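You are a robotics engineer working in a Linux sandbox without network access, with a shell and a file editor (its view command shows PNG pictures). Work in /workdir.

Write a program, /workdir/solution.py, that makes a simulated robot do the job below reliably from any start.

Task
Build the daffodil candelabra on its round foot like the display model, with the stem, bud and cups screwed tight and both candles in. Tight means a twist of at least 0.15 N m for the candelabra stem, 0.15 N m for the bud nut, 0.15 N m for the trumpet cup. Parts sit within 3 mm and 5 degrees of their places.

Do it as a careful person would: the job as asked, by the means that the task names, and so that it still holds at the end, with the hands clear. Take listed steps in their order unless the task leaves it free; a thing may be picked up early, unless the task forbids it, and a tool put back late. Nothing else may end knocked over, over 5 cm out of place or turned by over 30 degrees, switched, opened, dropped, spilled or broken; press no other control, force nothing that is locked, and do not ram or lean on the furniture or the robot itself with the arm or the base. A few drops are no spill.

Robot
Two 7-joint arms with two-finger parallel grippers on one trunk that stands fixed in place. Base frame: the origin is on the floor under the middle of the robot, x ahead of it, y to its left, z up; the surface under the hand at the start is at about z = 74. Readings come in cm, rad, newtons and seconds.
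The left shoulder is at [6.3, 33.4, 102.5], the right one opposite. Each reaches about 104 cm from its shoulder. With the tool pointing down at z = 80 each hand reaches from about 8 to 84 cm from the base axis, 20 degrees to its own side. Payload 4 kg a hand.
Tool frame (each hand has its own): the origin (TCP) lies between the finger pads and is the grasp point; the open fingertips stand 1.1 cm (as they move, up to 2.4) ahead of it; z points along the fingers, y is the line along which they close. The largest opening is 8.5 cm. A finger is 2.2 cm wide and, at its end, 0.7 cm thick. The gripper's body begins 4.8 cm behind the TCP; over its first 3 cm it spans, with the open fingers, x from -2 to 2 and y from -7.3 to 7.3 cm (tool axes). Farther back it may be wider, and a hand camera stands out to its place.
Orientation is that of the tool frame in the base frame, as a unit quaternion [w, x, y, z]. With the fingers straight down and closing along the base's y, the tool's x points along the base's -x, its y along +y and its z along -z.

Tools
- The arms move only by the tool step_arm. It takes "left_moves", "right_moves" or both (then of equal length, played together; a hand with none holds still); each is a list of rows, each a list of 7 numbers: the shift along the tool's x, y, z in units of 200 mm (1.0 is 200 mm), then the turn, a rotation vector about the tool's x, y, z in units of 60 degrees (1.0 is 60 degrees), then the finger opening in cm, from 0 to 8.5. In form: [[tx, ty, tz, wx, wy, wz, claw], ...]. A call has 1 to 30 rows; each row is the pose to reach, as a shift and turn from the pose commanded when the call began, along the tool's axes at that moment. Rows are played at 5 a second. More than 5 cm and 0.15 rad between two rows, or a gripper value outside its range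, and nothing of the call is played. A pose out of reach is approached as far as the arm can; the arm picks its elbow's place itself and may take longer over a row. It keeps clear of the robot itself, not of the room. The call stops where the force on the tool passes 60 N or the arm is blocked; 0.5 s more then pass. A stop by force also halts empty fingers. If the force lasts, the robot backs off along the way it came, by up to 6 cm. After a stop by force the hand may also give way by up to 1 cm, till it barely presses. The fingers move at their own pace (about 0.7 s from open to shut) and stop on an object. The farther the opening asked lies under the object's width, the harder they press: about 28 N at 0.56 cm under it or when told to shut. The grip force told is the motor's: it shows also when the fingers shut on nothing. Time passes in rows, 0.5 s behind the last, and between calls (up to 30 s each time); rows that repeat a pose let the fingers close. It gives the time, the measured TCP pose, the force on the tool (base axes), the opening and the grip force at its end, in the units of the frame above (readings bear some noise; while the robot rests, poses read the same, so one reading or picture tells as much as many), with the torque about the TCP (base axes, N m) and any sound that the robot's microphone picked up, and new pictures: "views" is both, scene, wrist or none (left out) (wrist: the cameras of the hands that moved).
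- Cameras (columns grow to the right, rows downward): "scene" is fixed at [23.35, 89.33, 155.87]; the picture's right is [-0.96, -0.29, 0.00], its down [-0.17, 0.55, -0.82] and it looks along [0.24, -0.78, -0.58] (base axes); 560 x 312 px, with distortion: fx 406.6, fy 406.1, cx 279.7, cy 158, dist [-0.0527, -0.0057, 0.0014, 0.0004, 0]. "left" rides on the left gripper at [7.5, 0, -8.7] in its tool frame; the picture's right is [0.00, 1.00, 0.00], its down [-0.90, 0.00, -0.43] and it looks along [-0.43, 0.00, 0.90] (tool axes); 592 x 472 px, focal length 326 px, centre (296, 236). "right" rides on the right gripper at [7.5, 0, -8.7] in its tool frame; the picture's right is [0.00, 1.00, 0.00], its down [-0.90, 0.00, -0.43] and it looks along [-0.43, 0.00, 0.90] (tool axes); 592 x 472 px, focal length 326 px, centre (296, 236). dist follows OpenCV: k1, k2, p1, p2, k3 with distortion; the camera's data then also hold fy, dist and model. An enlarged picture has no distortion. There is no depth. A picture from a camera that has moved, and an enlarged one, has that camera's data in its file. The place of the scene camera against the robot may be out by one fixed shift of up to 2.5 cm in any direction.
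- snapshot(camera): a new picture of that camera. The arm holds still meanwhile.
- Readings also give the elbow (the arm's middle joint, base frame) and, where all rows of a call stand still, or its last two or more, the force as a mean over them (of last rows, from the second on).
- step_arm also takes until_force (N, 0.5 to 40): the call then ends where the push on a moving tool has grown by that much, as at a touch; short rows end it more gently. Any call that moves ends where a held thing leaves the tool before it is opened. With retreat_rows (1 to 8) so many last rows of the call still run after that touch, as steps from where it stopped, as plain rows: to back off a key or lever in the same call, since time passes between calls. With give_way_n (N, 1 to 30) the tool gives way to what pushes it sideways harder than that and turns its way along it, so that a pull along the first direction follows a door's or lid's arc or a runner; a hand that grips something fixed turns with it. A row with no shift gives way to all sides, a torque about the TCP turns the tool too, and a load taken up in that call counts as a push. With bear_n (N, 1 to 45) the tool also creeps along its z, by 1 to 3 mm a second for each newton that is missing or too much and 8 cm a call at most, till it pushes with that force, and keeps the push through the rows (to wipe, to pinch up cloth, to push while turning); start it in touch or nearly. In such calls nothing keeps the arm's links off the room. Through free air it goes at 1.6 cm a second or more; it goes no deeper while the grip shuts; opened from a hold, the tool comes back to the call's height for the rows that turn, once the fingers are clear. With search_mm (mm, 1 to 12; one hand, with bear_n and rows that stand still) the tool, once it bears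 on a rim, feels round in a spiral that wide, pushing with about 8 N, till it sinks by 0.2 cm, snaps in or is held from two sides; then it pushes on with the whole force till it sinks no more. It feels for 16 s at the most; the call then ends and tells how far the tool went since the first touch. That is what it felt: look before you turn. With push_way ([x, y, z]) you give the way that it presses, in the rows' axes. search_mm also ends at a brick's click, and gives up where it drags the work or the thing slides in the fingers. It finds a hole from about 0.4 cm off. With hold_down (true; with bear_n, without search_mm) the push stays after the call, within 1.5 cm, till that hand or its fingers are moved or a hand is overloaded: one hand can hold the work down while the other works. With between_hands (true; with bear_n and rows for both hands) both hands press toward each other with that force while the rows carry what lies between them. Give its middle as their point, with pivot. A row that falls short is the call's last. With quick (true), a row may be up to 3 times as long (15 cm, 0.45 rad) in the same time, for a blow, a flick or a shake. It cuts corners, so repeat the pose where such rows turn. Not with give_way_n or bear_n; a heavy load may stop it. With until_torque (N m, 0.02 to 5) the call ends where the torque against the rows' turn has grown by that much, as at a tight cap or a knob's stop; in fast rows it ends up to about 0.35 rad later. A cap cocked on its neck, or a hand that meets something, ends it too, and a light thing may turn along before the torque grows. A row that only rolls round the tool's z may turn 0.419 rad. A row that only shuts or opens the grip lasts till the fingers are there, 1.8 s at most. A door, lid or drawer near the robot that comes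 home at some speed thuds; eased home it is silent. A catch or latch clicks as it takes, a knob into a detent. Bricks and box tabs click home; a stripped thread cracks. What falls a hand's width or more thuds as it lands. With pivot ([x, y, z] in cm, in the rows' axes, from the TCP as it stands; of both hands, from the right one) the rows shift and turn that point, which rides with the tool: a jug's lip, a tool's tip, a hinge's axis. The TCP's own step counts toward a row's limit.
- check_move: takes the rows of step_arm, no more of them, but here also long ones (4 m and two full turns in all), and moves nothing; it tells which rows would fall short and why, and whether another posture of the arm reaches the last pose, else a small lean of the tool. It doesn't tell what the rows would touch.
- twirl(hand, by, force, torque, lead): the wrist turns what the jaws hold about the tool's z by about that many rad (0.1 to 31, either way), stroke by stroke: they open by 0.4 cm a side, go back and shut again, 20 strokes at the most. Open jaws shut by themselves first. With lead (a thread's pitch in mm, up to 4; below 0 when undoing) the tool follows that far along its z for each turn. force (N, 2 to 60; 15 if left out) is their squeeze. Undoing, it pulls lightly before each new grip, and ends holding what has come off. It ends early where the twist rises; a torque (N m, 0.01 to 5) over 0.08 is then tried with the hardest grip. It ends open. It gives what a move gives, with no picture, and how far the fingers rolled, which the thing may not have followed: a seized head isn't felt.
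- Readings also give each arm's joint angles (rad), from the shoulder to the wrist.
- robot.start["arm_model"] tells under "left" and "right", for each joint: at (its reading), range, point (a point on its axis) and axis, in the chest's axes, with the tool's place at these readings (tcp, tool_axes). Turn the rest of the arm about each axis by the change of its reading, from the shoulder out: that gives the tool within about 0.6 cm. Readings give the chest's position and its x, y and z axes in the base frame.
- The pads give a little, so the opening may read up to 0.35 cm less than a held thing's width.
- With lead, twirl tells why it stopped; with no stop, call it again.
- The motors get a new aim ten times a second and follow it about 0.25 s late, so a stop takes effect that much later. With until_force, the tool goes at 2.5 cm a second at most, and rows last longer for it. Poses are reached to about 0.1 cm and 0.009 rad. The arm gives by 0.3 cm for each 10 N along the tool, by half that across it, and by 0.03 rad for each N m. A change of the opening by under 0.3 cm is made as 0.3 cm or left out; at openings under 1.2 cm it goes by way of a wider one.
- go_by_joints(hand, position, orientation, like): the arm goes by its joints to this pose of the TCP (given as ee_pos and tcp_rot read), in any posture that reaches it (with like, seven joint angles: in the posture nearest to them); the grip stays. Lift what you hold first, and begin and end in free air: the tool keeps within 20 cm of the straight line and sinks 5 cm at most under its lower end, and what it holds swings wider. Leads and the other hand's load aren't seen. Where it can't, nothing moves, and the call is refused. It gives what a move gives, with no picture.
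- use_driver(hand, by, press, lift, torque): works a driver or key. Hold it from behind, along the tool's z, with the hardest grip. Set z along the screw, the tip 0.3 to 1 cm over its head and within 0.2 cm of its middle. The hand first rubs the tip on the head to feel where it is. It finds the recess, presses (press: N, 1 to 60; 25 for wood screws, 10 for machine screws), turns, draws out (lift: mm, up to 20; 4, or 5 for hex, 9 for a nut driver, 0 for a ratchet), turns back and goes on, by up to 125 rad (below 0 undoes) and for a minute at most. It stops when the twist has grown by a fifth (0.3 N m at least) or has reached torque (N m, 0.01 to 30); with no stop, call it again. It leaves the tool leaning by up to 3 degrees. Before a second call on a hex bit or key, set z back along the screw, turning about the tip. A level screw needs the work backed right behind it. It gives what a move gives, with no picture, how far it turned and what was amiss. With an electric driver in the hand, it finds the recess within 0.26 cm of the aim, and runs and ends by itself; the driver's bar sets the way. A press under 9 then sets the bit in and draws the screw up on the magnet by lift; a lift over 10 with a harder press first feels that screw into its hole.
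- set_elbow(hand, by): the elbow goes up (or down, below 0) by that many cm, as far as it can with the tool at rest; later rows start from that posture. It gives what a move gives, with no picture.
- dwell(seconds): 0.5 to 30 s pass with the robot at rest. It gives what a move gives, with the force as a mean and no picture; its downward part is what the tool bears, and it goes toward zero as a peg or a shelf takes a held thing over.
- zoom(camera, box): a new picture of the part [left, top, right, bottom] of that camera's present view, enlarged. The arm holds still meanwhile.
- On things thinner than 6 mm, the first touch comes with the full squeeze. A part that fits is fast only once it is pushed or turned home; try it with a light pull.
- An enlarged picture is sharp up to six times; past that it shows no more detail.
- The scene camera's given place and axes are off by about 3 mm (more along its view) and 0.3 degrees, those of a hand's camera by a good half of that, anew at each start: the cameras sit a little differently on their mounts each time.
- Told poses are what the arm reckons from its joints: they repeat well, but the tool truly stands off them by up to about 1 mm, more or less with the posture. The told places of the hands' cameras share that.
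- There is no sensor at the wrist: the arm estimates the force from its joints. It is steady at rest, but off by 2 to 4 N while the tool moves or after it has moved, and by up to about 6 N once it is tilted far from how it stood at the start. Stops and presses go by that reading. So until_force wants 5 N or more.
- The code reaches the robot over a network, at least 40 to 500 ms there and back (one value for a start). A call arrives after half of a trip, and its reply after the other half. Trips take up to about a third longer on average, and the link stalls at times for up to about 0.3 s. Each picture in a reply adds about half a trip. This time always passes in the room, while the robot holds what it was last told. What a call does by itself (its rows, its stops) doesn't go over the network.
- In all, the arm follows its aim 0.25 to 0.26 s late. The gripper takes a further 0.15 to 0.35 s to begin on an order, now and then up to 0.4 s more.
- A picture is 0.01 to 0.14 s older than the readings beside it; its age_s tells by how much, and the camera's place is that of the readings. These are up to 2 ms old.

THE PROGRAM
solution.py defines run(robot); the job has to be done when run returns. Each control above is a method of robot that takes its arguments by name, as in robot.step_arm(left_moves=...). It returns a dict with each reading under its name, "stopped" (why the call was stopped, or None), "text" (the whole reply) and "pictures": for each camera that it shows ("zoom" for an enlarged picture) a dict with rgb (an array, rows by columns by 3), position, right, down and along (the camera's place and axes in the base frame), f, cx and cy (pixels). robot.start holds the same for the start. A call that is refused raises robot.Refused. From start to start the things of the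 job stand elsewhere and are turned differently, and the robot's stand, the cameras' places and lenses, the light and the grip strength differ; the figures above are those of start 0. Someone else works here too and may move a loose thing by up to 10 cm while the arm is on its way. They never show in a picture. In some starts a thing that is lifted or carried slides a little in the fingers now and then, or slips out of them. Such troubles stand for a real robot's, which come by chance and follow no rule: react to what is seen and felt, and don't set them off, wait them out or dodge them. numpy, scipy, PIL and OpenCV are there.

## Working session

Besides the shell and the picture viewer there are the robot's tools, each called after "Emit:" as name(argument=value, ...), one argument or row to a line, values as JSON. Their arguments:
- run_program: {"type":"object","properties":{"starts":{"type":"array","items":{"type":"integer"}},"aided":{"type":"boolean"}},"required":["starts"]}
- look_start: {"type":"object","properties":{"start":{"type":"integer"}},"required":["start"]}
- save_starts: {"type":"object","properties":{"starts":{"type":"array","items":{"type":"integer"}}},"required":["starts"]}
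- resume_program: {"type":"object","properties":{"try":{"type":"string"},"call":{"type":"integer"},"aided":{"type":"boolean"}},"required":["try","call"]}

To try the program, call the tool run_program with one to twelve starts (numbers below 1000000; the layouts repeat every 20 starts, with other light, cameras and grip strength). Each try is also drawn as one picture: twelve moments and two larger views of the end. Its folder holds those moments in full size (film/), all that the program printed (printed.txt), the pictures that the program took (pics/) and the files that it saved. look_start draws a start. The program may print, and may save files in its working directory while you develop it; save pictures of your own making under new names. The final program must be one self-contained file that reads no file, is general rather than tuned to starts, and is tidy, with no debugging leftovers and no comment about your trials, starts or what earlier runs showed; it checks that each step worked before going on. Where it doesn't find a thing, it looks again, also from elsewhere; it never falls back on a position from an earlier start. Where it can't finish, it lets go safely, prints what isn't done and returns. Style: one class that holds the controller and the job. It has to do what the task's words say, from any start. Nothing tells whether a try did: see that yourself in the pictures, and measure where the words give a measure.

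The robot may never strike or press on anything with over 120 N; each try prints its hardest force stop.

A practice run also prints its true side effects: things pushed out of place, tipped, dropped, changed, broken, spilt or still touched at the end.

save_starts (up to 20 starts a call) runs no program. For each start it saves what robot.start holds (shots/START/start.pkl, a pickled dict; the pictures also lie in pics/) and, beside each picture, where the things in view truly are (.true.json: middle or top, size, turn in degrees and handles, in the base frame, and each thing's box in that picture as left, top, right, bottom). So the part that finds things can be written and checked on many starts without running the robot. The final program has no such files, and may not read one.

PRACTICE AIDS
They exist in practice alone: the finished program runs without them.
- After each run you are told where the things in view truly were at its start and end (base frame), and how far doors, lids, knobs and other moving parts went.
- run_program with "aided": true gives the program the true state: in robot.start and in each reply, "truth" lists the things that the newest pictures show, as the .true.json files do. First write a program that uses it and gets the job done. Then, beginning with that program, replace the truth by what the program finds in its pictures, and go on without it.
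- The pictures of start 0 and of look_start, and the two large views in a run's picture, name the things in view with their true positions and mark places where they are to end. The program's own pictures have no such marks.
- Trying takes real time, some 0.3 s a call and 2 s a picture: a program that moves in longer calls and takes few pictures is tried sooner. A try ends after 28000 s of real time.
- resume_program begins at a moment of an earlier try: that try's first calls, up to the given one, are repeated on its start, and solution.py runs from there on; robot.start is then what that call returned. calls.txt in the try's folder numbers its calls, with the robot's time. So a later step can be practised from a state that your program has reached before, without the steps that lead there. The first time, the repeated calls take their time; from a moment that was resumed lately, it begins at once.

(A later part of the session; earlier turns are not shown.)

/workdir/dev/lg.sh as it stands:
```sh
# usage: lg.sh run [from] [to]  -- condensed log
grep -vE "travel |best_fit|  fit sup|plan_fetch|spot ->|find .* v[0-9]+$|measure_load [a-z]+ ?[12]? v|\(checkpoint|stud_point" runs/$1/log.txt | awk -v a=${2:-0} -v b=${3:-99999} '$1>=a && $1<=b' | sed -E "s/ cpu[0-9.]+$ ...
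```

Emit:
run_program(
  starts=[0,1,2,3,4,5,6,9,10,11,14,17],
  aided=true,
)

```text
start 0: the program ran to its end; ended at 1289 s after 857 calls; force stops 0; side effects: none; picture: runs/014_start0/film.png
truly, at the start (base frame, cm): candelabra foot middle [37.6, -6.1, 76.3], turned 48.0 degrees; leaf collar middle [39.2, 6.5, 76.3], turned -20.0 degrees; candelabra arm middle [51.5, 18.5, 78.6], turned -75.0 degrees; petal ring middle [34.6, -25.0, 77.0], turned -97.0 degrees; lilac candle middle [60.3, -17.4, 79.8], turned -71.0 degrees; petal ring middle [33.5, -34.5, 77.0], turned -97.0 degrees; lilac candle middle [62.5, -23.6, 79.8], turned -71.0 degrees; candelabra stem middle [40.3, 23.2, 80.8], turned -75.0 degrees; bud nut middle [42.0, -47.0, 75.3], turned -10.0 degrees; trumpet cup middle [53.6, 0.1, 75.9], turned -36.0 degrees; trumpet cup middle [61.0, -37.0, 75.9], turned -158.0 degrees; parts board middle [38.3, -32.5, 75.5], turned -97.0 degrees; parts board middle [47.1, 17.3, 76.4], turned -75.0 degrees; candle block middle [61.4, -20.5, 75.3], turned -71.0 degrees; finished display model middle [78.7, -9.9, 92.1], turned -112.0 degrees
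truly, at the end (base frame, cm): candelabra foot middle [37.0, -6.7, 76.3], turned 45.0 degrees; leaf collar middle [37.0, -6.7, 78.5], turned -33.0 degrees; candelabra arm middle [37.0, -6.7, 87.1], turned -33.0 degrees; petal ring middle [30.3, -2.3, 88.7], turned -33.0 degrees; petal ring middle [43.7, -11.0, 88.7], turned -93.0 degrees; lilac candle middle [30.2, -2.3, 95.1], turned -8.0 degrees; candelabra stem middle [37.0, -6.7, 83.2], turned -127.0 degrees; bud nut middle [37.0, -6.7, 89.8], turned 140.0 degrees; trumpet cup middle [30.2, -2.3, 90.7], turned -40.0 degrees; trumpet cup middle [43.7, -11.0, 90.7], turned -146.0 degrees; parts board middle [38.3, -32.5, 75.5], turned -97.0 degrees
cup 1: the left arm fell short
The candelabra is built.

start 1: the program ran to its end; ended at 1732 s after 1034 calls; force stops 1, the hardest at 60 N; side effects: none; picture: runs/014_start1/film.png
truly, at the start (base frame, cm): candelabra foot middle [47.8, 6.0, 76.3], turned 81.0 degrees; leaf collar middle [24.9, 36.4, 76.1], turned 49.0 degrees; candelabra arm middle [50.7, 29.4, 78.6], turned -108.0 degrees; petal ring middle [31.3, -10.9, 77.0], turned -89.0 degrees; lilac candle middle [53.1, -6.1, 79.8], turned -76.0 degrees; petal ring middle [31.4, -20.4, 77.0], turned -89.0 degrees; lilac candle middle [54.7, -12.5, 79.8], turned -76.0 degrees; candelabra stem middle [43.9, 39.5, 80.8], turned -108.0 degrees; bud nut middle [52.8, -25.9, 75.2], turned -64.0 degrees; trumpet cup middle [39.1, -23.5, 77.3], turned 163.0 degrees; trumpet cup middle [29.6, 1.0, 75.9], turned 34.0 degrees; candle block middle [53.9, -9.3, 75.3], turned -76.0 degrees; finished display model middle [71.5, -0.1, 92.1], turned -109.0 degrees; parts board middle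 [35.9, -17.8, 75.5], turned -89.0 degrees; parts board middle [46.4, 30.8, 76.4], turned -108.0 degrees; display riser middle [71.5, -0.1, 76.5], turned -109.0 degrees
truly, at the end (base frame, cm): candelabra foot middle [43.3, 13.1, 76.3], turned 79.0 degrees; leaf collar middle [43.3, 13.1, 78.5], turned -3.0 degrees; candelabra arm middle [43.3, 13.2, 87.1], turned 177.0 degrees; petal ring middle [35.4, 13.6, 88.7], turned -63.0 degrees; lilac candle middle [51.4, 12.7, 95.1], turned -51.0 degrees; petal ring middle [51.3, 12.7, 88.7], turned -3.0 degrees; lilac candle middle [35.4, 13.7, 95.1], turned -49.0 degrees; candelabra stem middle [43.3, 13.1, 83.2], turned -165.0 degrees; bud nut middle [43.3, 13.1, 89.8], turned -18.0 degrees; trumpet cup middle [51.3, 12.7, 90.7], turned 175.0 degrees; trumpet cup middle [35.3, 13.6, 90.7], turned 26.0 degrees
stem: the right arm was stopped
stem: the right arm fell short
stem: the right arm fell short
cup 2: the right arm fell short
The candelabra is built.

start 2: the program ran to its end; ended at 1270 s after 851 calls; force stops 0; side effects: none; picture: runs/014_start2/film.png
truly, at the start (base frame, cm): candelabra foot middle [51.4, 13.4, 76.3], turned -180.0 degrees; leaf collar middle [63.1, 9.2, 76.1], turned 92.0 degrees; candelabra arm middle [46.7, 34.4, 78.6], turned -93.0 degrees; petal ring middle [44.4, -10.5, 77.0], turned -109.0 degrees; lilac candle middle [68.7, -3.1, 79.8], turned -96.0 degrees; petal ring middle [41.2, -19.5, 77.0], turned -109.0 degrees; lilac candle middle [68.0, -9.7, 79.8], turned -96.0 degrees; candelabra stem middle [37.6, 42.5, 80.8], turned -93.0 degrees; bud nut middle [40.1, -33.1, 75.3], turned 29.0 degrees; trumpet cup middle [36.2, 6.0, 75.9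], turned 160.0 degrees; trumpet cup middle [51.0, -14.1, 77.3], turned -96.0 degrees; parts board middle [46.3, -18.6, 75.5], turned -109.0 degrees; parts board middle [42.2, 34.7, 76.4], turned -93.0 degrees; finished display model middle [79.2, 20.5, 92.1], turned -93.0 degrees; candle block middle [68.3, -6.4, 75.3], turned -96.0 degrees; display riser middle [79.2, 20.5, 76.5], turned -93.0 degrees
truly, at the end (base frame, cm): candelabra foot middle [51.6, 13.8, 76.3], turned 180.0 degrees; leaf collar middle [51.6, 13.9, 78.5], turned 179.0 degrees; candelabra arm middle [51.6, 13.8, 87.1], turned 173.0 degrees; petal ring middle [43.7, 14.7, 88.7], turned -66.0 degrees; lilac candle middle [59.6, 12.9, 95.1], turned -81.0 degrees; petal ring middle [59.5, 12.9, 88.7], turned -67.0 degrees; lilac candle middle [43.7, 14.8, 95.1], turned -62.0 degrees; candelabra stem middle [51.6, 13.8, 83.2], turned -148.0 degrees; bud nut middle [51.6, 13.8, 89.8], turned 74.0 degrees; trumpet cup middle [43.7, 14.8, 90.7], turned 144.0 degrees; trumpet cup middle [59.5, 12.9, 90.7], turned -97.0 degrees; parts board middle [42.2, 34.7, 76.4], turned -93.0 degrees
cup 2: the right arm fell short
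cup 2: the right arm fell short
The candelabra is built.

start 3: the program ran to its end; ended at 1499 s after 956 calls; force stops 0; side effects: none; picture: runs/014_start3/film.png
truly, at the start (base frame, cm): candelabra foot middle [45.0, 2.3, 76.3], turned -6.0 degrees; leaf collar middle [32.1, 11.8, 76.1], turned -74.0 degrees; candelabra arm middle [46.8, 25.3, 78.6], turned -88.0 degrees; petal ring middle [35.2, -14.4, 77.0], turned -89.0 degrees; lilac candle middle [54.7, -17.8, 79.8], turned -85.0 degrees; petal ring middle [35.3, -23.9, 77.0], turned -89.0 degrees; lilac candle middle [55.3, -24.4, 79.8], turned -85.0 degrees; candelabra stem middle [37.1, 32.5, 80.8], turned -88.0 degrees; bud nut middle [54.9, -35.1, 75.2], turned 55.0 degrees; trumpet cup middle [54.4, -9.8, 75.9], turned 166.0 degrees; trumpet cup middle [27.8, -28.4, 75.9], turned -60.0 degrees; parts board middle [39.8, -21.4, 75.5], turned -89.0 degrees; candle block middle [55.0, -21.1, 75.3], turned -85.0 degrees; finished display model middle [70.7, -5.5, 92.1], turned -110.0 degrees; parts board middle [42.3, 25.2, 76.4], turned -88.0 degrees; display riser middle [70.7, -5.5, 76.5], turned -110.0 degrees
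truly, at the end (base frame, cm): candelabra foot middle [45.3, 3.3, 76.3], turned -6.0 degrees; leaf collar middle [45.3, 3.3, 78.5], turned -166.0 degrees; candelabra arm middle [45.3, 3.3, 87.1], turned 14.0 degrees; petal ring middle [53.1, 5.1, 88.7], turned -107.0 degrees; lilac candle middle [37.5, 1.4, 95.1], turned -38.0 degrees; petal ring middle [37.4, 1.3, 88.7], turned -106.0 degrees; lilac candle middle [53.0, 5.2, 95.1], turned -51.0 degrees; candelabra stem middle [45.3, 3.3, 83.2], turned -143.0 degrees; bud nut middle [45.3, 3.3, 89.8], turned -103.0 degrees; trumpet cup middle [53.0, 5.1, 90.7], turned 153.0 degrees; trumpet cup middle [37.5, 1.4, 90.7], turned -43.0 degrees
collar: the fingers missed it
collar: the fingers missed it
The candelabra is built.

start 4: the program ran to its end; ended at 1362 s after 928 calls; force stops 0; side effects: none; picture: runs/014_start4/film.png
truly, at the start (base frame, cm): candelabra foot middle [51.9, 2.2, 76.3], turned 95.0 degrees; leaf collar middle [35.4, 25.9, 77.5], turned -45.0 degrees; candelabra arm middle [41.3, 32.4, 78.6], turned -79.0 degrees; petal ring middle [29.8, -4.3, 77.0], turned -94.0 degrees; lilac candle middle [56.4, -10.7, 79.8], turned -98.0 degrees; petal ring middle [29.1, -13.8, 77.0], turned -94.0 degrees; lilac candle middle [55.5, -17.2, 79.8], turned -98.0 degrees; candelabra stem middle [30.5, 37.9, 80.8], turned -79.0 degrees; bud nut middle [46.6, -16.6, 75.3], turned -69.0 degrees; trumpet cup middle [23.1, -21.5, 75.9], turned -100.0 degrees; trumpet cup middle [36.8, 7.1, 75.9], turned 73.0 degrees; candle block middle [55.9, -13.9, 75.3], turned -98.0 degrees; parts board middle [36.9, 31.5, 76.4], turned -79.0 degrees; finished display model middle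 [70.1, -0.9, 92.1], turned -78.0 degrees; parts board middle [33.8, -11.6, 75.5], turned -94.0 degrees; display riser middle [70.1, -0.9, 76.5], turned -78.0 degrees
truly, at the end (base frame, cm): candelabra foot middle [51.9, 1.4, 76.3], turned 92.0 degrees; leaf collar middle [51.9, 1.3, 78.5], turned -49.0 degrees; candelabra arm middle [51.9, 1.4, 87.1], turned -48.0 degrees; petal ring middle [46.6, 7.3, 88.7], turned -108.0 degrees; lilac candle middle [57.3, -4.5, 95.1], turned -116.0 degrees; petal ring middle [57.3, -4.5, 88.7], turned -48.0 degrees; lilac candle middle [46.5, 7.3, 95.1], turned -73.0 degrees; candelabra stem middle [51.9, 1.4, 83.2], turned -174.0 degrees; bud nut middle [51.9, 1.4, 89.8], turned 125.0 degrees; trumpet cup middle [46.5, 7.3, 90.7], turned -156.0 degrees; trumpet cup middle [57.3, -4.6, 90.7], turned 84.0 degrees; parts board middle [36.9, 31.5, 76.4], turned -79.0 degrees
The candelabra is built.

start 5: the program ran to its end; ended at 1540 s after 938 calls; force stops 0; side effects: none; picture: runs/014_start5/film.png
truly, at the start (base frame, cm): candelabra foot middle [39.3, 12.3, 76.3], turned 86.0 degrees; leaf collar middle [37.2, 50.4, 76.1], turned -166.0 degrees; candelabra arm middle [43.8, 36.3, 78.6], turned -90.0 degrees; petal ring middle [40.4, -1.8, 77.0], turned -94.0 degrees; lilac candle middle [60.1, -2.5, 79.8], turned -58.0 degrees; petal ring middle [39.8, -11.3, 77.0], turned -94.0 degrees; lilac candle middle [63.6, -8.0, 79.8], turned -58.0 degrees; candelabra stem middle [34.3, 43.8, 80.8], turned -90.0 degrees; bud nut middle [48.4, -22.6, 75.3], turned -76.0 degrees; trumpet cup middle [58.1, 6.8, 75.9], turned -136.0 degrees; trumpet cup middle [33.0, -14.8, 75.9], turned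 -148.0 degrees; finished display model middle [75.1, 19.9, 92.1], turned -107.0 degrees; parts board middle [39.3, 36.3, 76.4], turned -90.0 degrees; parts board middle [44.5, -9.1, 75.5], turned -94.0 degrees; display riser middle [75.1, 19.9, 76.5], turned -107.0 degrees; candle block middle [61.8, -5.3, 75.3], turned -58.0 degrees
truly, at the end (base frame, cm): candelabra foot middle [39.0, 12.3, 76.3], turned 80.0 degrees; leaf collar middle [39.0, 12.4, 78.5], turned 30.0 degrees; candelabra arm middle [39.1, 12.3, 87.1], turned -149.0 degrees; petal ring middle [46.0, 16.3, 88.7], turned -30.0 degrees; lilac candle middle [32.2, 8.3, 95.1], turned -29.0 degrees; petal ring middle [32.3, 8.2, 88.7], turned -89.0 degrees; lilac candle middle [46.0, 16.4, 95.1], turned -50.0 degrees; candelabra stem middle [39.0, 12.3, 83.2], turned -151.0 degrees; bud nut middle [39.0, 12.3, 89.8], turned 136.0 degrees; trumpet cup middle [32.2, 8.2, 90.7], turned 177.0 degrees; trumpet cup middle [46.0, 16.4, 90.7], turned -163.0 degrees; parts board middle [39.3, 36.3, 76.4], turned -90.0 degrees
bud: the fingers missed it
cup 1: the left arm has no way there
cup 1: the left arm has no way there
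cup 2: the right arm fell short
cup 2: the right arm fell short
The candelabra is built.

start 6: the program ran to its end; ended at 1484 s after 858 calls; force stops 0; side effects: none; picture: runs/014_start6/film.png
truly, at the start (base frame, cm): candelabra foot middle [29.9, -6.8, 76.3], turned 120.0 degrees; leaf collar middle [53.7, -3.5, 76.1], turned 79.0 degrees; candelabra arm middle [49.5, 19.6, 78.6], turned -118.0 degrees; petal ring middle [33.7, -26.2, 77.0], turned -88.0 degrees; lilac candle middle [52.0, -17.7, 79.8], turned -84.0 degrees; petal ring middle [34.0, -35.7, 77.0], turned -88.0 degrees; lilac candle middle [52.7, -24.3, 79.8], turned -84.0 degrees; candelabra stem middle [44.7, 30.7, 80.8], turned -118.0 degrees; bud nut middle [62.4, -23.8, 75.2], turned 25.0 degrees; trumpet cup middle [44.1, -46.2, 75.9], turned -140.0 degrees; trumpet cup middle [46.7, -32.9, 77.3], turned 169.0 degrees; parts board middle [38.4, -33.1, 75.5], turned -88.0 degrees; parts board middle [45.5, 21.7, 76.4], turned -118.0 degrees; candle block middle [52.4, -21.0, 75.3], turned -84.0 degrees; finished display model middle [73.1, -6.9, 92.1], turned -92.0 degrees
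truly, at the end (base frame, cm): candelabra foot middle [29.5, -7.3, 76.3], turned 116.0 degrees; leaf collar middle [29.5, -7.4, 78.5], turned 132.0 degrees; candelabra arm middle [29.5, -7.4, 87.1], turned 132.0 degrees; petal ring middle [35.0, -13.3, 88.7], turned -108.0 degrees; lilac candle middle [34.9, -13.3, 95.1], turned -76.0 degrees; petal ring middle [24.2, -1.4, 88.7], turned 12.0 degrees; lilac candle middle [24.1, -1.4, 95.1], turned -29.0 degrees; candelabra stem middle [29.5, -7.3, 83.2], turned 164.0 degrees; bud nut middle [29.5, -7.3, 89.8], turned -62.0 degrees; trumpet cup middle [24.2, -1.5, 90.7], turned -27.0 degrees; trumpet cup middle [34.9, -13.3, 90.7], turned -162.0 degrees; parts board middle [38.4, -33.1, 75.5], turned -88.0 degrees
The candelabra is built.

start 9: the program ran to its end; ended at 1512 s after 925 calls; force stops 0; side effects: none; picture: runs/014_start9/film.png
truly, at the start (base frame, cm): candelabra foot middle [33.3, -1.8, 76.3], turned 102.0 degrees; leaf collar middle [48.4, -2.5, 76.1], turned 36.0 degrees; candelabra arm middle [44.2, 26.1, 78.6], turned -70.0 degrees; petal ring middle [31.8, -17.7, 77.0], turned -86.0 degrees; lilac candle middle [51.5, -19.3, 79.8], turned -71.0 degrees; petal ring middle [32.4, -27.2, 77.0], turned -86.0 degrees; lilac candle middle [53.6, -25.6, 79.8], turned -71.0 degrees; candelabra stem middle [32.7, 29.9, 80.8], turned -70.0 degrees; bud nut middle [58.1, -10.4, 75.2], turned 166.0 degrees; trumpet cup middle [40.7, -17.1, 77.3], turned -86.0 degrees; trumpet cup middle [60.3, -20.0, 75.9], turned 91.0 degrees; finished display model middle [69.6, 10.7, 92.1], turned -67.0 degrees; display riser middle [69.6, 10.7, 76.5], turned -67.0 degrees; parts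 board middle [40.0, 24.6, 76.4], turned -70.0 degrees; candle block middle [52.5, -22.5, 75.3], turned -71.0 degrees; parts board middle [36.7, -24.4, 75.5], turned -86.0 degrees
truly, at the end (base frame, cm): candelabra foot middle [33.0, -5.0, 76.3], turned 85.0 degrees; leaf collar middle [33.1, -5.1, 78.5], turned -48.0 degrees; candelabra arm middle [33.1, -5.0, 87.1], turned -62.0 degrees; petal ring middle [29.2, 2.0, 88.7], turned -63.0 degrees; lilac candle middle [36.9, -12.0, 95.1], turned -58.0 degrees; petal ring middle [36.8, -12.1, 88.7], turned -120.0 degrees; lilac candle middle [29.3, 2.1, 95.1], turned -31.0 degrees; candelabra stem middle [33.0, -5.0, 83.2], turned -139.0 degrees; bud nut middle [33.0, -5.0, 89.8], turned -157.0 degrees; trumpet cup middle [36.9, -12.0, 90.7], turned -68.0 degrees; trumpet cup middle [29.3, 2.0, 90.7], turned 108.0 degrees
stem: it is not between the fingers
The candelabra is built.

start 10: the program ran to its end; ended at 1071 s after 807 calls; force stops 0; side effects: none; picture: runs/014_start10/film.png
truly, at the start (base frame, cm): candelabra foot middle [49.9, 0.8, 76.3], turned -80.0 degrees; leaf collar middle [70.0, 30.6, 76.1], turned 31.0 degrees; candelabra arm middle [61.2, 26.8, 78.6], turned -93.0 degrees; petal ring middle [42.6, -16.1, 77.0], turned -90.0 degrees; lilac candle middle [63.4, -18.2, 79.8], turned -70.0 degrees; petal ring middle [42.6, -25.6, 77.0], turned -90.0 degrees; lilac candle middle [65.6, -24.4, 79.8], turned -70.0 degrees; candelabra stem middle [52.2, 34.8, 80.8], turned -93.0 degrees; bud nut middle [65.4, -10.6, 75.2], turned -108.0 degrees; trumpet cup middle [53.0, -6.9, 75.4], turned -18.0 degrees; trumpet cup middle [69.0, -2.4, 75.9], turned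 176.0 degrees; parts board middle [56.7, 27.0, 76.4], turned -93.0 degrees; parts board middle [47.1, -23.1, 75.5], turned -90.0 degrees; finished display model middle [82.8, 1.7, 92.1], turned -82.0 degrees; candle block middle [64.5, -21.3, 75.3], turned -70.0 degrees; display riser middle [82.8, 1.7, 76.5], turned -82.0 degrees
truly, at the end (base frame, cm): candelabra foot middle [50.3, 1.3, 76.3], turned -84.0 degrees; leaf collar middle [50.2, 1.3, 78.5], turned -6.0 degrees; candelabra arm middle [50.2, 1.3, 87.1], turned -8.0 degrees; petal ring middle [58.2, 0.1, 88.7], turned -127.0 degrees; lilac candle middle [63.4, -18.2, 79.8], turned -70.0 degrees; petal ring middle [42.4, 2.4, 88.7], turned -128.0 degrees; lilac candle middle [65.6, -24.4, 79.8], turned -70.0 degrees; candelabra stem middle [50.3, 1.3, 83.2], turned -151.0 degrees; bud nut middle [50.3, 1.3, 89.8], turned -86.0 degrees; trumpet cup middle [56.7, 3.3, 75.5], turned 159.0 degrees; trumpet cup middle [42.3, 2.4, 90.7], turned 174.0 degrees
cup 2: the left arm has no way there
cup 2: the left arm has no way there
cup 2: the left arm has no way there
cup 2: the left arm has no way there
cup 2: the left arm has no way there
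cup 2: the left arm has no way there
cup 2: the left arm has no way there
cup 2: the left arm has no way there
cup 2: the left arm has no way there
cup 2: the left arm has no way there
cup 2: the left arm has no way there
cup 2: the left arm has no way there
cup 2: the left arm has no way there
cup 2: the left arm has no way there
Stopped: cup 2: the left arm has no way there
Not done: cup 2, candle 1, candle 2

start 11: the program ran to its end; ended at 1250 s after 792 calls; force stops 0; side effects: none; picture: runs/014_start11/film.png
truly, at the start (base frame, cm): candelabra foot middle [34.7, 6.8, 76.3], turned -78.0 degrees; leaf collar middle [67.8, 6.3, 76.1], turned -69.0 degrees; candelabra arm middle [64.1, 22.9, 78.6], turned -76.0 degrees; petal ring middle [45.5, -19.6, 77.0], turned -88.0 degrees; lilac candle middle [70.3, -14.5, 79.8], turned -111.0 degrees; petal ring middle [45.8, -29.0, 77.0], turned -88.0 degrees; lilac candle middle [68.0, -20.7, 79.8], turned -111.0 degrees; candelabra stem middle [53.1, 27.9, 80.8], turned -76.0 degrees; bud nut middle [35.6, -17.2, 75.2], turned -107.0 degrees; trumpet cup middle [60.1, -8.8, 75.9], turned 94.0 degrees; trumpet cup middle [60.2, -1.1, 75.9], turned -20.0 degrees; parts board middle [50.2, -26.4, 75.5], turned -88.0 degrees; parts board middle [59.8, 21.8, 76.4], turned -76.0 degrees; candle block middle [69.1, -17.6, 75.3], turned -111.0 degrees; finished display model middle [82.8, -0.9, 92.1], turned -91.0 degrees
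truly, at the end (base frame, cm): candelabra foot middle [34.9, 7.4, 76.3], turned -80.0 degrees; leaf collar middle [34.9, 7.3, 78.5], turned 26.0 degrees; candelabra arm middle [34.9, 7.3, 87.1], turned 28.0 degrees; petal ring middle [27.8, 3.7, 88.7], turned -92.0 degrees; lilac candle middle [27.9, 3.6, 95.1], turned -70.0 degrees; candelabra stem middle [34.9, 7.4, 83.2], turned -133.0 degrees; bud nut middle [34.9, 7.4, 89.8], turned -102.0 degrees; trumpet cup middle [27.8, 3.6, 90.7], turned 123.0 degrees
The candelabra is built.

start 14: the program ran to its end; ended at 1452 s after 934 calls; force stops 0; side effects: none; picture: runs/014_start14/film.png
truly, at the start (base frame, cm): candelabra foot middle [55.8, 3.8, 76.3], turned -178.0 degrees; leaf collar middle [39.4, -5.5, 76.1], turned -65.0 degrees; candelabra arm middle [50.6, 24.2, 78.6], turned -85.0 degrees; petal ring middle [39.5, -19.5, 77.0], turned -79.0 degrees; lilac candle middle [63.0, -18.9, 79.8], turned -85.0 degrees; petal ring middle [41.3, -28.9, 77.0], turned -79.0 degrees; lilac candle middle [63.6, -25.4, 79.8], turned -85.0 degrees; candelabra stem middle [40.6, 30.9, 80.8], turned -85.0 degrees; bud nut middle [60.1, -10.2, 75.2], turned -87.0 degrees; trumpet cup middle [49.9, -32.9, 77.3], turned -28.0 degrees; trumpet cup middle [36.6, 6.2, 75.9], turned -129.0 degrees; parts board middle [46.2, 23.8, 76.4], turned -85.0 degrees; parts board middle [45.3, -25.6, 75.5], turned -79.0 degrees; finished display model middle [77.4, -0.3, 92.1], turned -94.0 degrees; candle block middle [63.3, -22.2, 75.3], turned -85.0 degrees; display riser middle [77.4, -0.3, 76.5], turned -94.0 degrees
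truly, at the end (base frame, cm): candelabra foot middle [56.3, 4.5, 76.3], turned -179.0 degrees; leaf collar middle [56.2, 4.5, 78.5], turned -1.0 degrees; candelabra arm middle [56.3, 4.5, 87.1], turned -4.0 degrees; petal ring middle [48.3, 5.1, 88.7], turned -64.0 degrees; lilac candle middle [48.3, 5.0, 95.1], turned -64.0 degrees; candelabra stem middle [56.3, 4.5, 83.2], turned -120.0 degrees; bud nut middle [56.3, 4.5, 89.8], turned -55.0 degrees; trumpet cup middle [48.3, 5.0, 90.7], turned -17.0 degrees
cup 2: the right arm fell short
The candelabra is built.

start 17: the program ran to its end; ended at 1064 s after 748 calls; force stops 0; side effects: none; picture: runs/014_start17/film.png
truly, at the start (base frame, cm): candelabra foot middle [49.5, -7.5, 76.3], turned -89.0 degrees; leaf collar middle [48.1, 27.0, 76.1], turned -137.0 degrees; candelabra arm middle [40.1, 21.7, 78.6], turned -94.0 degrees; petal ring middle [40.7, -20.6, 77.0], turned -87.0 degrees; lilac candle middle [60.2, -18.4, 79.8], turned -89.0 degrees; petal ring middle [41.1, -30.1, 77.0], turned -87.0 degrees; lilac candle middle [60.3, -25.0, 79.8], turned -89.0 degrees; candelabra stem middle [31.1, 29.8, 80.8], turned -94.0 degrees; bud nut middle [60.7, -5.2, 75.2], turned -162.0 degrees; trumpet cup middle [67.1, -19.9, 75.9], turned 96.0 degrees; trumpet cup middle [32.4, -21.8, 75.9], turned -163.0 degrees; finished display model middle [75.1, 3.1, 92.1], turned -108.0 degrees; display riser middle [75.1, 3.1, 76.5], turned -108.0 degrees; parts board middle [35.6, 21.9, 76.4], turned -94.0 degrees; parts board middle [45.5, -27.3, 75.5], turned -87.0 degrees; candle block middle [60.3, -21.7, 75.3], turned -89.0 degrees
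truly, at the end (base frame, cm): candelabra foot middle [49.6, -8.1, 76.3], turned -91.0 degrees; leaf collar middle [49.6, -8.1, 78.5], turned 175.0 degrees; candelabra arm middle [49.6, -8.1, 87.1], turned -7.0 degrees; petal ring middle [40.7, -20.6, 77.0], turned -87.0 degrees; lilac candle middle [60.2, -18.4, 79.8], turned -89.0 degrees; petal ring middle [41.1, -30.1, 77.0], turned -87.0 degrees; lilac candle middle [60.3, -25.0, 79.8], turned -89.0 degrees; candelabra stem middle [49.6, -8.1, 83.2], turned -55.0 degrees; bud nut middle [49.6, -8.1, 89.8], turned -176.0 degrees; trumpet cup middle [67.1, -19.9, 75.9], turned 96.0 degrees; trumpet cup middle [32.4, -21.8, 75.9], turned -163.0 degrees
bud: it slipped out of the fingers
bud: the left arm fell short
petals 1: there is no way to grip it
petals 1: there is no way to grip it
petals 1: there is no way to grip it
petals 1: there is no way to grip it
petals 1: there is no way to grip it
petals 1: there is no way to grip it
petals 1: there is no way to grip it
petals 1: there is no way to grip it
petals 1: there is no way to grip it
petals 1: there is no way to grip it
petals 1: there is no way to grip it
petals 1: there is no way to grip it
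petals 1: there is no way to grip it
petals 1: there is no way to grip it
Stopped: petals 1: there is no way to grip it
Not done: petals 1, cup 1, petals 2, cup 2, candle 1, candle 2
```

```bash
cd /workdir; W=200 bash dev/lg.sh 014_start10 900 1010 | head -60; echo ......; W=200 bash dev/lg.sh 014_start17 480 1064 | grep -vE "stroke|step " | head -90
```

```text
 902.2 #636 stroke -> 69 twist 0.05 gentle True
 905.1 #638 step left {'until_torque': 0.2} [42.01 1.8 92.86] y-145 l0 F [1.3, 1.2, 1.1] tz 0.07 w 3.23 stopped in row 3 (left hand): the torque grew by the amount asked 
 908.0 #641 stroke -> 9 twist 0.46 gentle True
 918.2 #647 screw -> True turned 1101
 923.2 #656 match -> foot [50.19 1.36 73.89] y-0 t0.2 ERR[ 0.09 -0.04 -0.06] true [50.1, 1.4, 76.3] y-81.0 t0
 923.2 #656 follow_leaves -> collar ] y-3 t0.0 arm y176 t0.0 true arm.1] y-4.0 t0 collar.5] y-3.0 t0
 923.2 #656 height_on_seat -> 0.0331576421579598 [42.21 1.92 88.69] y28 t0.0 ERR[ 0.11 0.02 -0.11] true [42.1, 1.9, 90.7] y178.0 t0
 923.2 #656 persist =========== install petals 2
 923.2 #656 height_on_seat -> None [ 42.69 -16.13 76.6 ] y-30 t1.1 ERR[ 0.09 -0.02 -0. ] true [42.6, -16.1, 77.0] y-90.0 t0
 937.1 #664 match -> petals 2 [ 42.75 -16.11 76.76] y-30 t0.1 ERR[ 0.15 -0.01 0.16] true [42.6, -16.1, 77.0] y-90.0 t0
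 937.1 #664 pick petals 2 v108
 942.9 #668 step right {'until_force': 10} [ 42.69 -16.06 78.43] y-150 l0 F [-0.1, 1.0, 1.5] tz 0.2 w 7.19 
 946.5 #670 pick -> w 5.35 grip 33.4
 946.5 #670 insert petals 2 v109
 950.6 #678 match -> foot [50.2 1.36 74.04] y-0 t0.3 ERR[ 0.09 -0.05 0.09] true [50.1, 1.4, 76.3] y-81.0 t0
 950.6 #678 follow_leaves -> collar ] y-3 t0.0 arm y176 t0.0 true arm.1] y-4.0 t0 collar.5] y-3.0 t0
 957.6 #681 measure_load -> [58.14 0.83 92.87] y-63 t0.0 inhand [-0.03 0. 1.28] ERR[ 0.04 -0.07 0.07] true [58.1, 0.9, 93.2] y-123.0 t0
 959.7 #683 measure_load -> [58.06 0.65 90.2 ] y-64 t0.1 inhand [-0.04 0. 1.28] ERR[ 0.06 -0.05 0.1 ] true [58.0, 0.7, 90.5] y-124.0 t0
 965.0 #686 step right {'until_force': 6} [58.14 0.74 90.11] y175 l1 F [0.2, 0.6, 3.1] tz 0.2 w 5.35 
 965.0 #686 release [58.11 0.73 88.43] y-64 t0.2 off [-0.01 0.01 -0.02]
 972.6 #697 match -> foot [50.18 1.33 74.05] y0 t0.2 ERR[ 0.08 -0.08 0.1 ] true [50.1, 1.4, 76.3] y-81.0 t0
 972.6 #697 follow_leaves -> collar ] y-3 t0.0 arm y176 t0.0 true arm.1] y-4.0 t0 collar.5] y-3.0 t0
 972.6 #697 height_on_seat -> -0.008331221096369745 [58.16 0.76 88.45] y-64 t0.0 ERR[ 0.06 -0.04 0.15] true [58.1, 0.8, 88.7] y-124.0 t0
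 972.6 #697 persist =========== install cup 2
 972.6 #697 height_on_seat -> None [62. 10. 74.] y76 t0.0 ERR[0. 0.1 0. ] true [62.0, 9.9, 75.9] y-164.0 t0
 987.4 #705 match -> cup 2 [62.13 9.91 74.01] y136 t0.2 ERR[0.13 0.01 0.01] true [62.0, 9.9, 75.9] y-164.0 t0
 987.4 #705 pick cup 2 v121
 994.9 #709 step left {'until_force': 10} [62.14 9.93 78.15] y122 l0 F [-0.1, 0.5, 2.1] tz 0.19 w 5.08 
 998.1 #711 pick -> w 3.17 grip 33.5
 998.1 #711 insert cup 2 v122
 998.1 #712 check_move left hand would fall short: row 6, 7, 8, 9 (row 6: joint 1 at its end (1 is at the shoulder); short by 1.5 cm and 0.0 rad; another posture of the arm reaches the last pose)
 998.1 #712 unwind left
1000.2 #714 check_move left hand would fall short: row 1, 2, 3 (row 1: joint 1 at its end (1 is at the shoulder); short by 0.7 cm and 0.052 rad; another posture of the arm reaches the last pose)
1000.2 #714 find RAISED RuntimeError('the left arm has no way there')
1000.2 #714 insert RAISED RuntimeError('the left arm has no way there')
1000.2 #714 draw_back 
1001.2 #715 height_on_seat -> None [62.28 10.01 92.59] y137 t0.2 ERR[ 0.27 0.11 18.59] true [62.0, 9.9, 75.9] y-164.0 t0
1001.2 #715 insert cup 2 v122
1003.1 #720 check_move left hand would fall short: row 4, 5, 6, 7, 8 (row 4: joint 1 at its end (1 is at the shoulder); short by 2.8 cm and 0.0 rad; another posture of the arm reaches the last pose)
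1003.1 #720 unwind left
1005.0 #722 check_move left hand would fall short: row 1, 2, 3, 4, 5, 6 (row 1: joint 1 at its end (1 is at the shoulder); short by 2.5 cm and 0.0 rad; another posture of the arm reaches the last pose
1005.0 #722 find RAISED RuntimeError('the left arm has no way there')
1005.0 #722 insert RAISED RuntimeError('the left arm has no way there')
1005.0 #722 draw_back 
1006.0 #723 height_on_seat -> None [ 55.01 9.07 104.67] y176 t0.7 ERR[ 0.19 0.18 10.87] true [54.8, 8.9, 95.7] y-127.0 t4
1006.0 #723 insert cup 2 v124
1007.5 #728 check_move left hand would fall short: row 3, 4, 5, 6, 7, 8 (row 3: joint 1 at its end (1 is at the shoulder); short by 1.3 cm and 0.0 rad; another posture of the arm reaches the last pose
1007.5 #728 unwind left
1009.4 #730 check_move left hand would fall short: row 1, 2, 3, 4, 5, 6 (row 1: joint 1 at its end (1 is at the shoulder); short by 2.5 cm and 0.0 rad; another posture of the arm reaches the last pose
1009.4 #730 find RAISED RuntimeError('the left arm has no way there')
1009.4 #730 insert RAISED RuntimeError('the left arm has no way there')
1009.4 #730 draw_back 
......
 503.2 #321 screw -> True turned 1318
 508.2 #328 match -> foot [49.45 -7.77 74.17] y-2 t0.3 ERR[-0.05 0.02 0.22] true [49.5, -7.8, 76.3] y-89.0 t0
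 508.2 #328 height_on_seat -> -0.053539163153317304 [49.45 -7.77 77.97] y57 t0.0 ERR[-0.05 0.03 0.17] true [49.5, -7.8, 83.2] y-51.0 t0
 508.2 #328 persist =========== install arm
 508.2 #328 height_on_seat -> None [40.25 21.7 77.68] y86 t0.8 ERR[ 0.14 -0.01 -0.07] true [40.1, 21.7, 78.6] y-94.0 t0
 521.7 #336 match -> arm [40.23 21.7 77.71] y86 t0.3 ERR[ 0.14 -0. -0.04] true [40.1, 21.7, 78.6] y-94.0 t0
 521.7 #336 pick arm v45
 532.3 #342 pick -> w 2.48 grip 23.8
 532.3 #342 insert arm v46
 536.8 #348 match -> foot [49.63 -7.86 74.04] y-0 t0.1 ERR[ 0.12 -0.06 0.09] true [49.5, -7.8, 76.3] y-89.0 t0
 540.8 #351 measure_load -> [49.61 -7.87 91.85] y179 t0.4 inhand [-0.03 0. 1.57] ERR[0.12 0.03 0.1 ] true [49.5, -7.9, 92.6] y-1.0 t0
 542.6 #353 measure_load -> [49.56 -7.83 89.04] y180 t0.1 inhand [-0.03 0. 1.57] ERR[0.05 0.07 0.09] true [49.5, -7.9, 89.8] y0.0 t0
 550.3 #356 release [49.61 -7.81 86.36] y179 t0.3 off [0.01 0.02 0.02]
 558.0 #365 match -> foot [49.63 -7.81 74.03] y0 t0.1 ERR[ 0.13 -0.01 0.08] true [49.5, -7.8, 76.3] y-89.0 t0
 558.0 #365 height_on_seat -> -0.09963453610099293 [49.63 -7.81 86.33] y180 t0.0 ERR[0.13 0.09 0.08] true [49.5, -7.9, 87.1] y-1.0 t0
 558.0 #365 persist =========== install bud
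 558.0 #365 height_on_seat -> None [60. 8. 74.] y6 t0.0 ERR[0.1 0.1 0. ] true [59.9, 7.9, 76.1] y-145.0 t0
 564.2 #371 match -> bud [60.01 7.96 74.05] y7 t0.1 ERR[0.11 0.06 0.05] true [59.9, 7.9, 76.1] y-145.0 t0
 564.2 #371 pick bud v54
 572.5 #377 pick -> w 2.59 grip 23.5
 572.5 #377 insert bud v55
 576.7 #385 match -> foot [49.6 -7.82 73.92] y-0 t0.2 ERR[ 0.11 -0.03 -0.03] true [49.5, -7.8, 76.3] y-89.0 t0
 576.7 #385 follow_leaves -> collar ] y-2 t0.0 arm y179 t0.0 true arm.1] y-1.0 t0 collar5] y178.0 t0
 582.0 #388 measure_load -> [49.68 -7.87 91.8 ] y-2 t0.8 inhand [0.03 0. 1.38] ERR[0.1 0.02 0.09] true [49.6, -7.9, 93.8] y-155.0 t0
 583.9 #390 measure_load -> [49.64 -7.82 89.04] y-2 t0.2 inhand [0.04 0. 1.37] ERR[ 0.13 -0.02 0.14] true [49.5, -7.8, 91.0] y-155.0 t1
 588.8 #394 release [49.63 -7.86 88.6 ] y-3 t0.2 off [ 0.04 -0.08 0.2 ]
 596.0 #405 match -> foot [49.62 -7.81 73.97] y0 t0.1 ERR[ 0.12 -0.01 0.02] true [49.5, -7.8, 76.3] y-89.0 t0
 596.0 #405 follow_leaves -> collar ] y-2 t0.0 arm y180 t0.0 true arm7.1] y0.0 t0 collar5] y178.0 t0
 596.0 #405 height_on_seat -> 0.7160391049873596 [49.62 -7.81 88.49] y-4 t0.0 ERR[ 0.12 -0.01 0.09] true [49.5, -7.8, 90.5] y-156.0 t0
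 596.0 #405 screw bud v65
 611.7 #410 hold_foot left [49.62 -2.98 76.82] y90 l62 | right [49.62 -7.81 91.87] y-70 l0 sweep 150
 622.0 #414 hold_foot -> [ 0.14 -0.05 0.1 ]
 627.8 #419 centre_on -> [-0.15 0.07 0.07] ERR[-0.03 0.06 0.16] true [49.5, -7.8, 90.5] y-156.0 t0
 792.6 #522 screw RAISED RuntimeError('the left arm fell short')
 792.6 #522 draw_back 
 810.0 #538 match -> foot [49.4 -8.18 74.03] y-3 t0.0 ERR[0. 0.02 0.08] true [49.4, -8.2, 76.3] y-90.0 t0
 810.0 #538 follow_leaves -> collar ] y-4 t0.0 arm y176 t0.0 true arm.1] y-3.0 t0 collar5] y177.0 t0
 810.0 #538 height_on_seat -> -0.054047818852652085 [49.4 -8.18 87.83] y-8 t0.0 ERR[0. 0.02 0.13] true [49.4, -8.2, 89.8] y-174.0 t0
 810.0 #538 screw bud v71
 825.8 #543 hold_foot right [ 49.4 -12.8 77.01] y-90 l56 | left [49.4 -8.18 91.21] y-144 l0 sweep 150
 836.9 #547 hold_foot -> [ 0.08 -0.14 0.26]
 842.6 #551 centre_on -> [ 0.13 -0.03 -0.04] ERR[ 0.03 -0.01 0.09] true [49.5, -8.2, 89.8] y-173.0 t0
 920.3 #623 screw -> True turned 2258
 926.3 #632 match -> foot [49.68 -8.06 73.96] y-4 t0.1 ERR[0.08 0.03 0.01] true [49.6, -8.1, 76.3] y-91.0 t0
 926.3 #632 follow_leaves -> collar ] y-5 t0.0 arm y173 t0.0 true arm.1] y-7.0 t0 collar5] y175.0 t0
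 926.3 #632 height_on_seat -> -0.04976815710737981 [49.68 -8.06 87.76] y-11 t0.0 ERR[0.08 0.04 0.06] true [49.6, -8.1, 89.8] y-176.0 t0
 926.3 #632 persist =========== install petals 1
 926.3 #632 height_on_seat -> None [ 41.07 -29.98 76.66] y-28 t2.3 ERR[-0.02 0.11 0.06] true [41.1, -30.1, 77.0] y-87.0 t0
 940.5 #640 match -> petals 1 [ 41.11 -29.96 76.73] y-27 t0.2 ERR[0.01 0.14 0.13] true [41.1, -30.1, 77.0] y-87.0 t0
 940.5 #640 draw_back 
 944.5 #642 height_on_seat -> None [ 41.11 -29.96 76.73] y-27 t0.2 ERR[0.01 0.14 0.13] true [41.1, -30.1, 77.0] y-87.0 t0
 949.0 #648 match -> petals 1 [ 41.13 -29.97 76.74] y-27 t0.1 ERR[0.03 0.13 0.14] true [41.1, -30.1, 77.0] y-87.0 t0
 949.0 #648 draw_back 
 953.6 #650 height_on_seat -> None [ 41.13 -29.97 76.74] y-27 t0.1 ERR[0.03 0.13 0.14] true [41.1, -30.1, 77.0] y-87.0 t0
 958.3 #656 match -> petals 1 [ 41.15 -29.96 76.79] y-27 t0.1 ERR[0.05 0.14 0.19] true [41.1, -30.1, 77.0] y-87.0 t0
 958.3 #656 draw_back 
 962.2 #658 height_on_seat -> None [ 41.15 -29.96 76.79] y-27 t0.1 ERR[0.05 0.14 0.19] true [41.1, -30.1, 77.0] y-87.0 t0
 967.1 #664 match -> petals 1 [ 41.12 -29.96 76.75] y-27 t0.1 ERR[0.02 0.14 0.15] true [41.1, -30.1, 77.0] y-87.0 t0
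 967.1 #664 draw_back 
 971.2 #666 height_on_seat -> None [ 41.12 -29.96 76.75] y-27 t0.1 ERR[0.02 0.14 0.15] true [41.1, -30.1, 77.0] y-87.0 t0
 976.1 #672 match -> petals 1 [ 41.13 -29.96 76.74] y-27 t0.0 ERR[0.03 0.14 0.14] true [41.1, -30.1, 77.0] y-87.0 t0
 976.1 #672 draw_back 
 980.9 #674 height_on_seat -> None [ 41.13 -29.96 76.74] y-27 t0.0 ERR[0.03 0.14 0.14] true [41.1, -30.1, 77.0] y-87.0 t0
 985.6 #680 match -> petals 1 [ 41.13 -29.96 76.73] y-27 t0.2 ERR[0.03 0.14 0.13] true [41.1, -30.1, 77.0] y-87.0 t0
 985.6 #680 draw_back 
 990.0 #682 height_on_seat -> None [ 41.13 -29.96 76.73] y-27 t0.2 ERR[0.03 0.14 0.13] true [41.1, -30.1, 77.0] y-87.0 t0
 995.0 #688 match -> petals 1 [ 41.15 -29.96 76.75] y-27 t0.1 ERR[0.05 0.14 0.15] true [41.1, -30.1, 77.0] y-87.0 t0
 995.0 #688 draw_back 
 999.5 #690 height_on_seat -> None [ 41.15 -29.96 76.75] y-27 t0.1 ERR[0.05 0.14 0.15] true [41.1, -30.1, 77.0] y-87.0 t0
1004.2 #696 match -> petals 1 [ 41.12 -29.97 76.72] y-27 t0.2 ERR[0.02 0.13 0.12] true [41.1, -30.1, 77.0] y-87.0 t0
1004.2 #696 draw_back 
1008.6 #698 height_on_seat -> None [ 41.12 -29.97 76.72] y-27 t0.2 ERR[0.02 0.13 0.12] true [41.1, -30.1, 77.0] y-87.0 t0
1013.3 #704 match -> petals 1 [ 41.16 -29.96 76.76] y-27 t0.1 ERR[0.06 0.14 0.16] true [41.1, -30.1, 77.0] y-87.0 t0
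1013.3 #704 draw_back 
1017.8 #706 height_on_seat -> None [ 41.16 -29.96 76.76] y-27 t0.1 ERR[0.06 0.14 0.16] true [41.1, -30.1, 77.0] y-87.0 t0
1021.9 #712 match -> petals 1 [ 41.12 -29.98 76.73] y-27 t0.2 ERR[0.02 0.12 0.13] true [41.1, -30.1, 77.0] y-87.0 t0
1021.9 #712 draw_back 
1027.4 #714 height_on_seat -> None [ 41.12 -29.98 76.73] y-27 t0.2 ERR[0.02 0.12 0.13] true [41.1, -30.1, 77.0] y-87.0 t0
1031.5 #720 match -> petals 1 [ 41.13 -29.95 76.75] y-27 t0.2 ERR[0.03 0.15 0.15] true [41.1, -30.1, 77.0] y-87.0 t0
1031.5 #720 draw_back 
1035.5 #722 height_on_seat -> None [ 41.13 -29.95 76.75] y-27 t0.2 ERR[0.03 0.15 0.15] true [41.1, -30.1, 77.0] y-87.0 t0
1039.6 #728 match -> petals 1 [ 41.12 -29.96 76.73] y-27 t0.1 ERR[0.03 0.14 0.13] true [41.1, -30.1, 77.0] y-87.0 t0
1039.6 #728 draw_back 
1043.8 #730 height_on_seat -> None [ 41.12 -29.96 76.73] y-27 t0.1 ERR[0.03 0.14 0.13] true [41.1, -30.1, 77.0] y-87.0 t0
1048.2 #736 match -> petals 1 [ 41.1 -29.95 76.71] y-27 t0.3 ERR[-0. 0.14 0.11] true [41.1, -30.1, 77.0] y-87.0 t0
1048.2 #736 draw_back 
1052.1 #738 height_on_seat -> None [ 41.1 -29.95 76.71] y-27 t0.3 ERR[-0. 0.14 0.11] true [41.1, -30.1, 77.0] y-87.0 t0
1056.9 #744 match -> petals 1 [ 41.13 -29.96 76.77] y-27 t0.0 ERR[0.03 0.14 0.17] true [41.1, -30.1, 77.0] y-87.0 t0
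1056.9 #744 draw_back 
1061.3 #746 persist RAISED LookupError('petals 1: there is no way to grip it')
```

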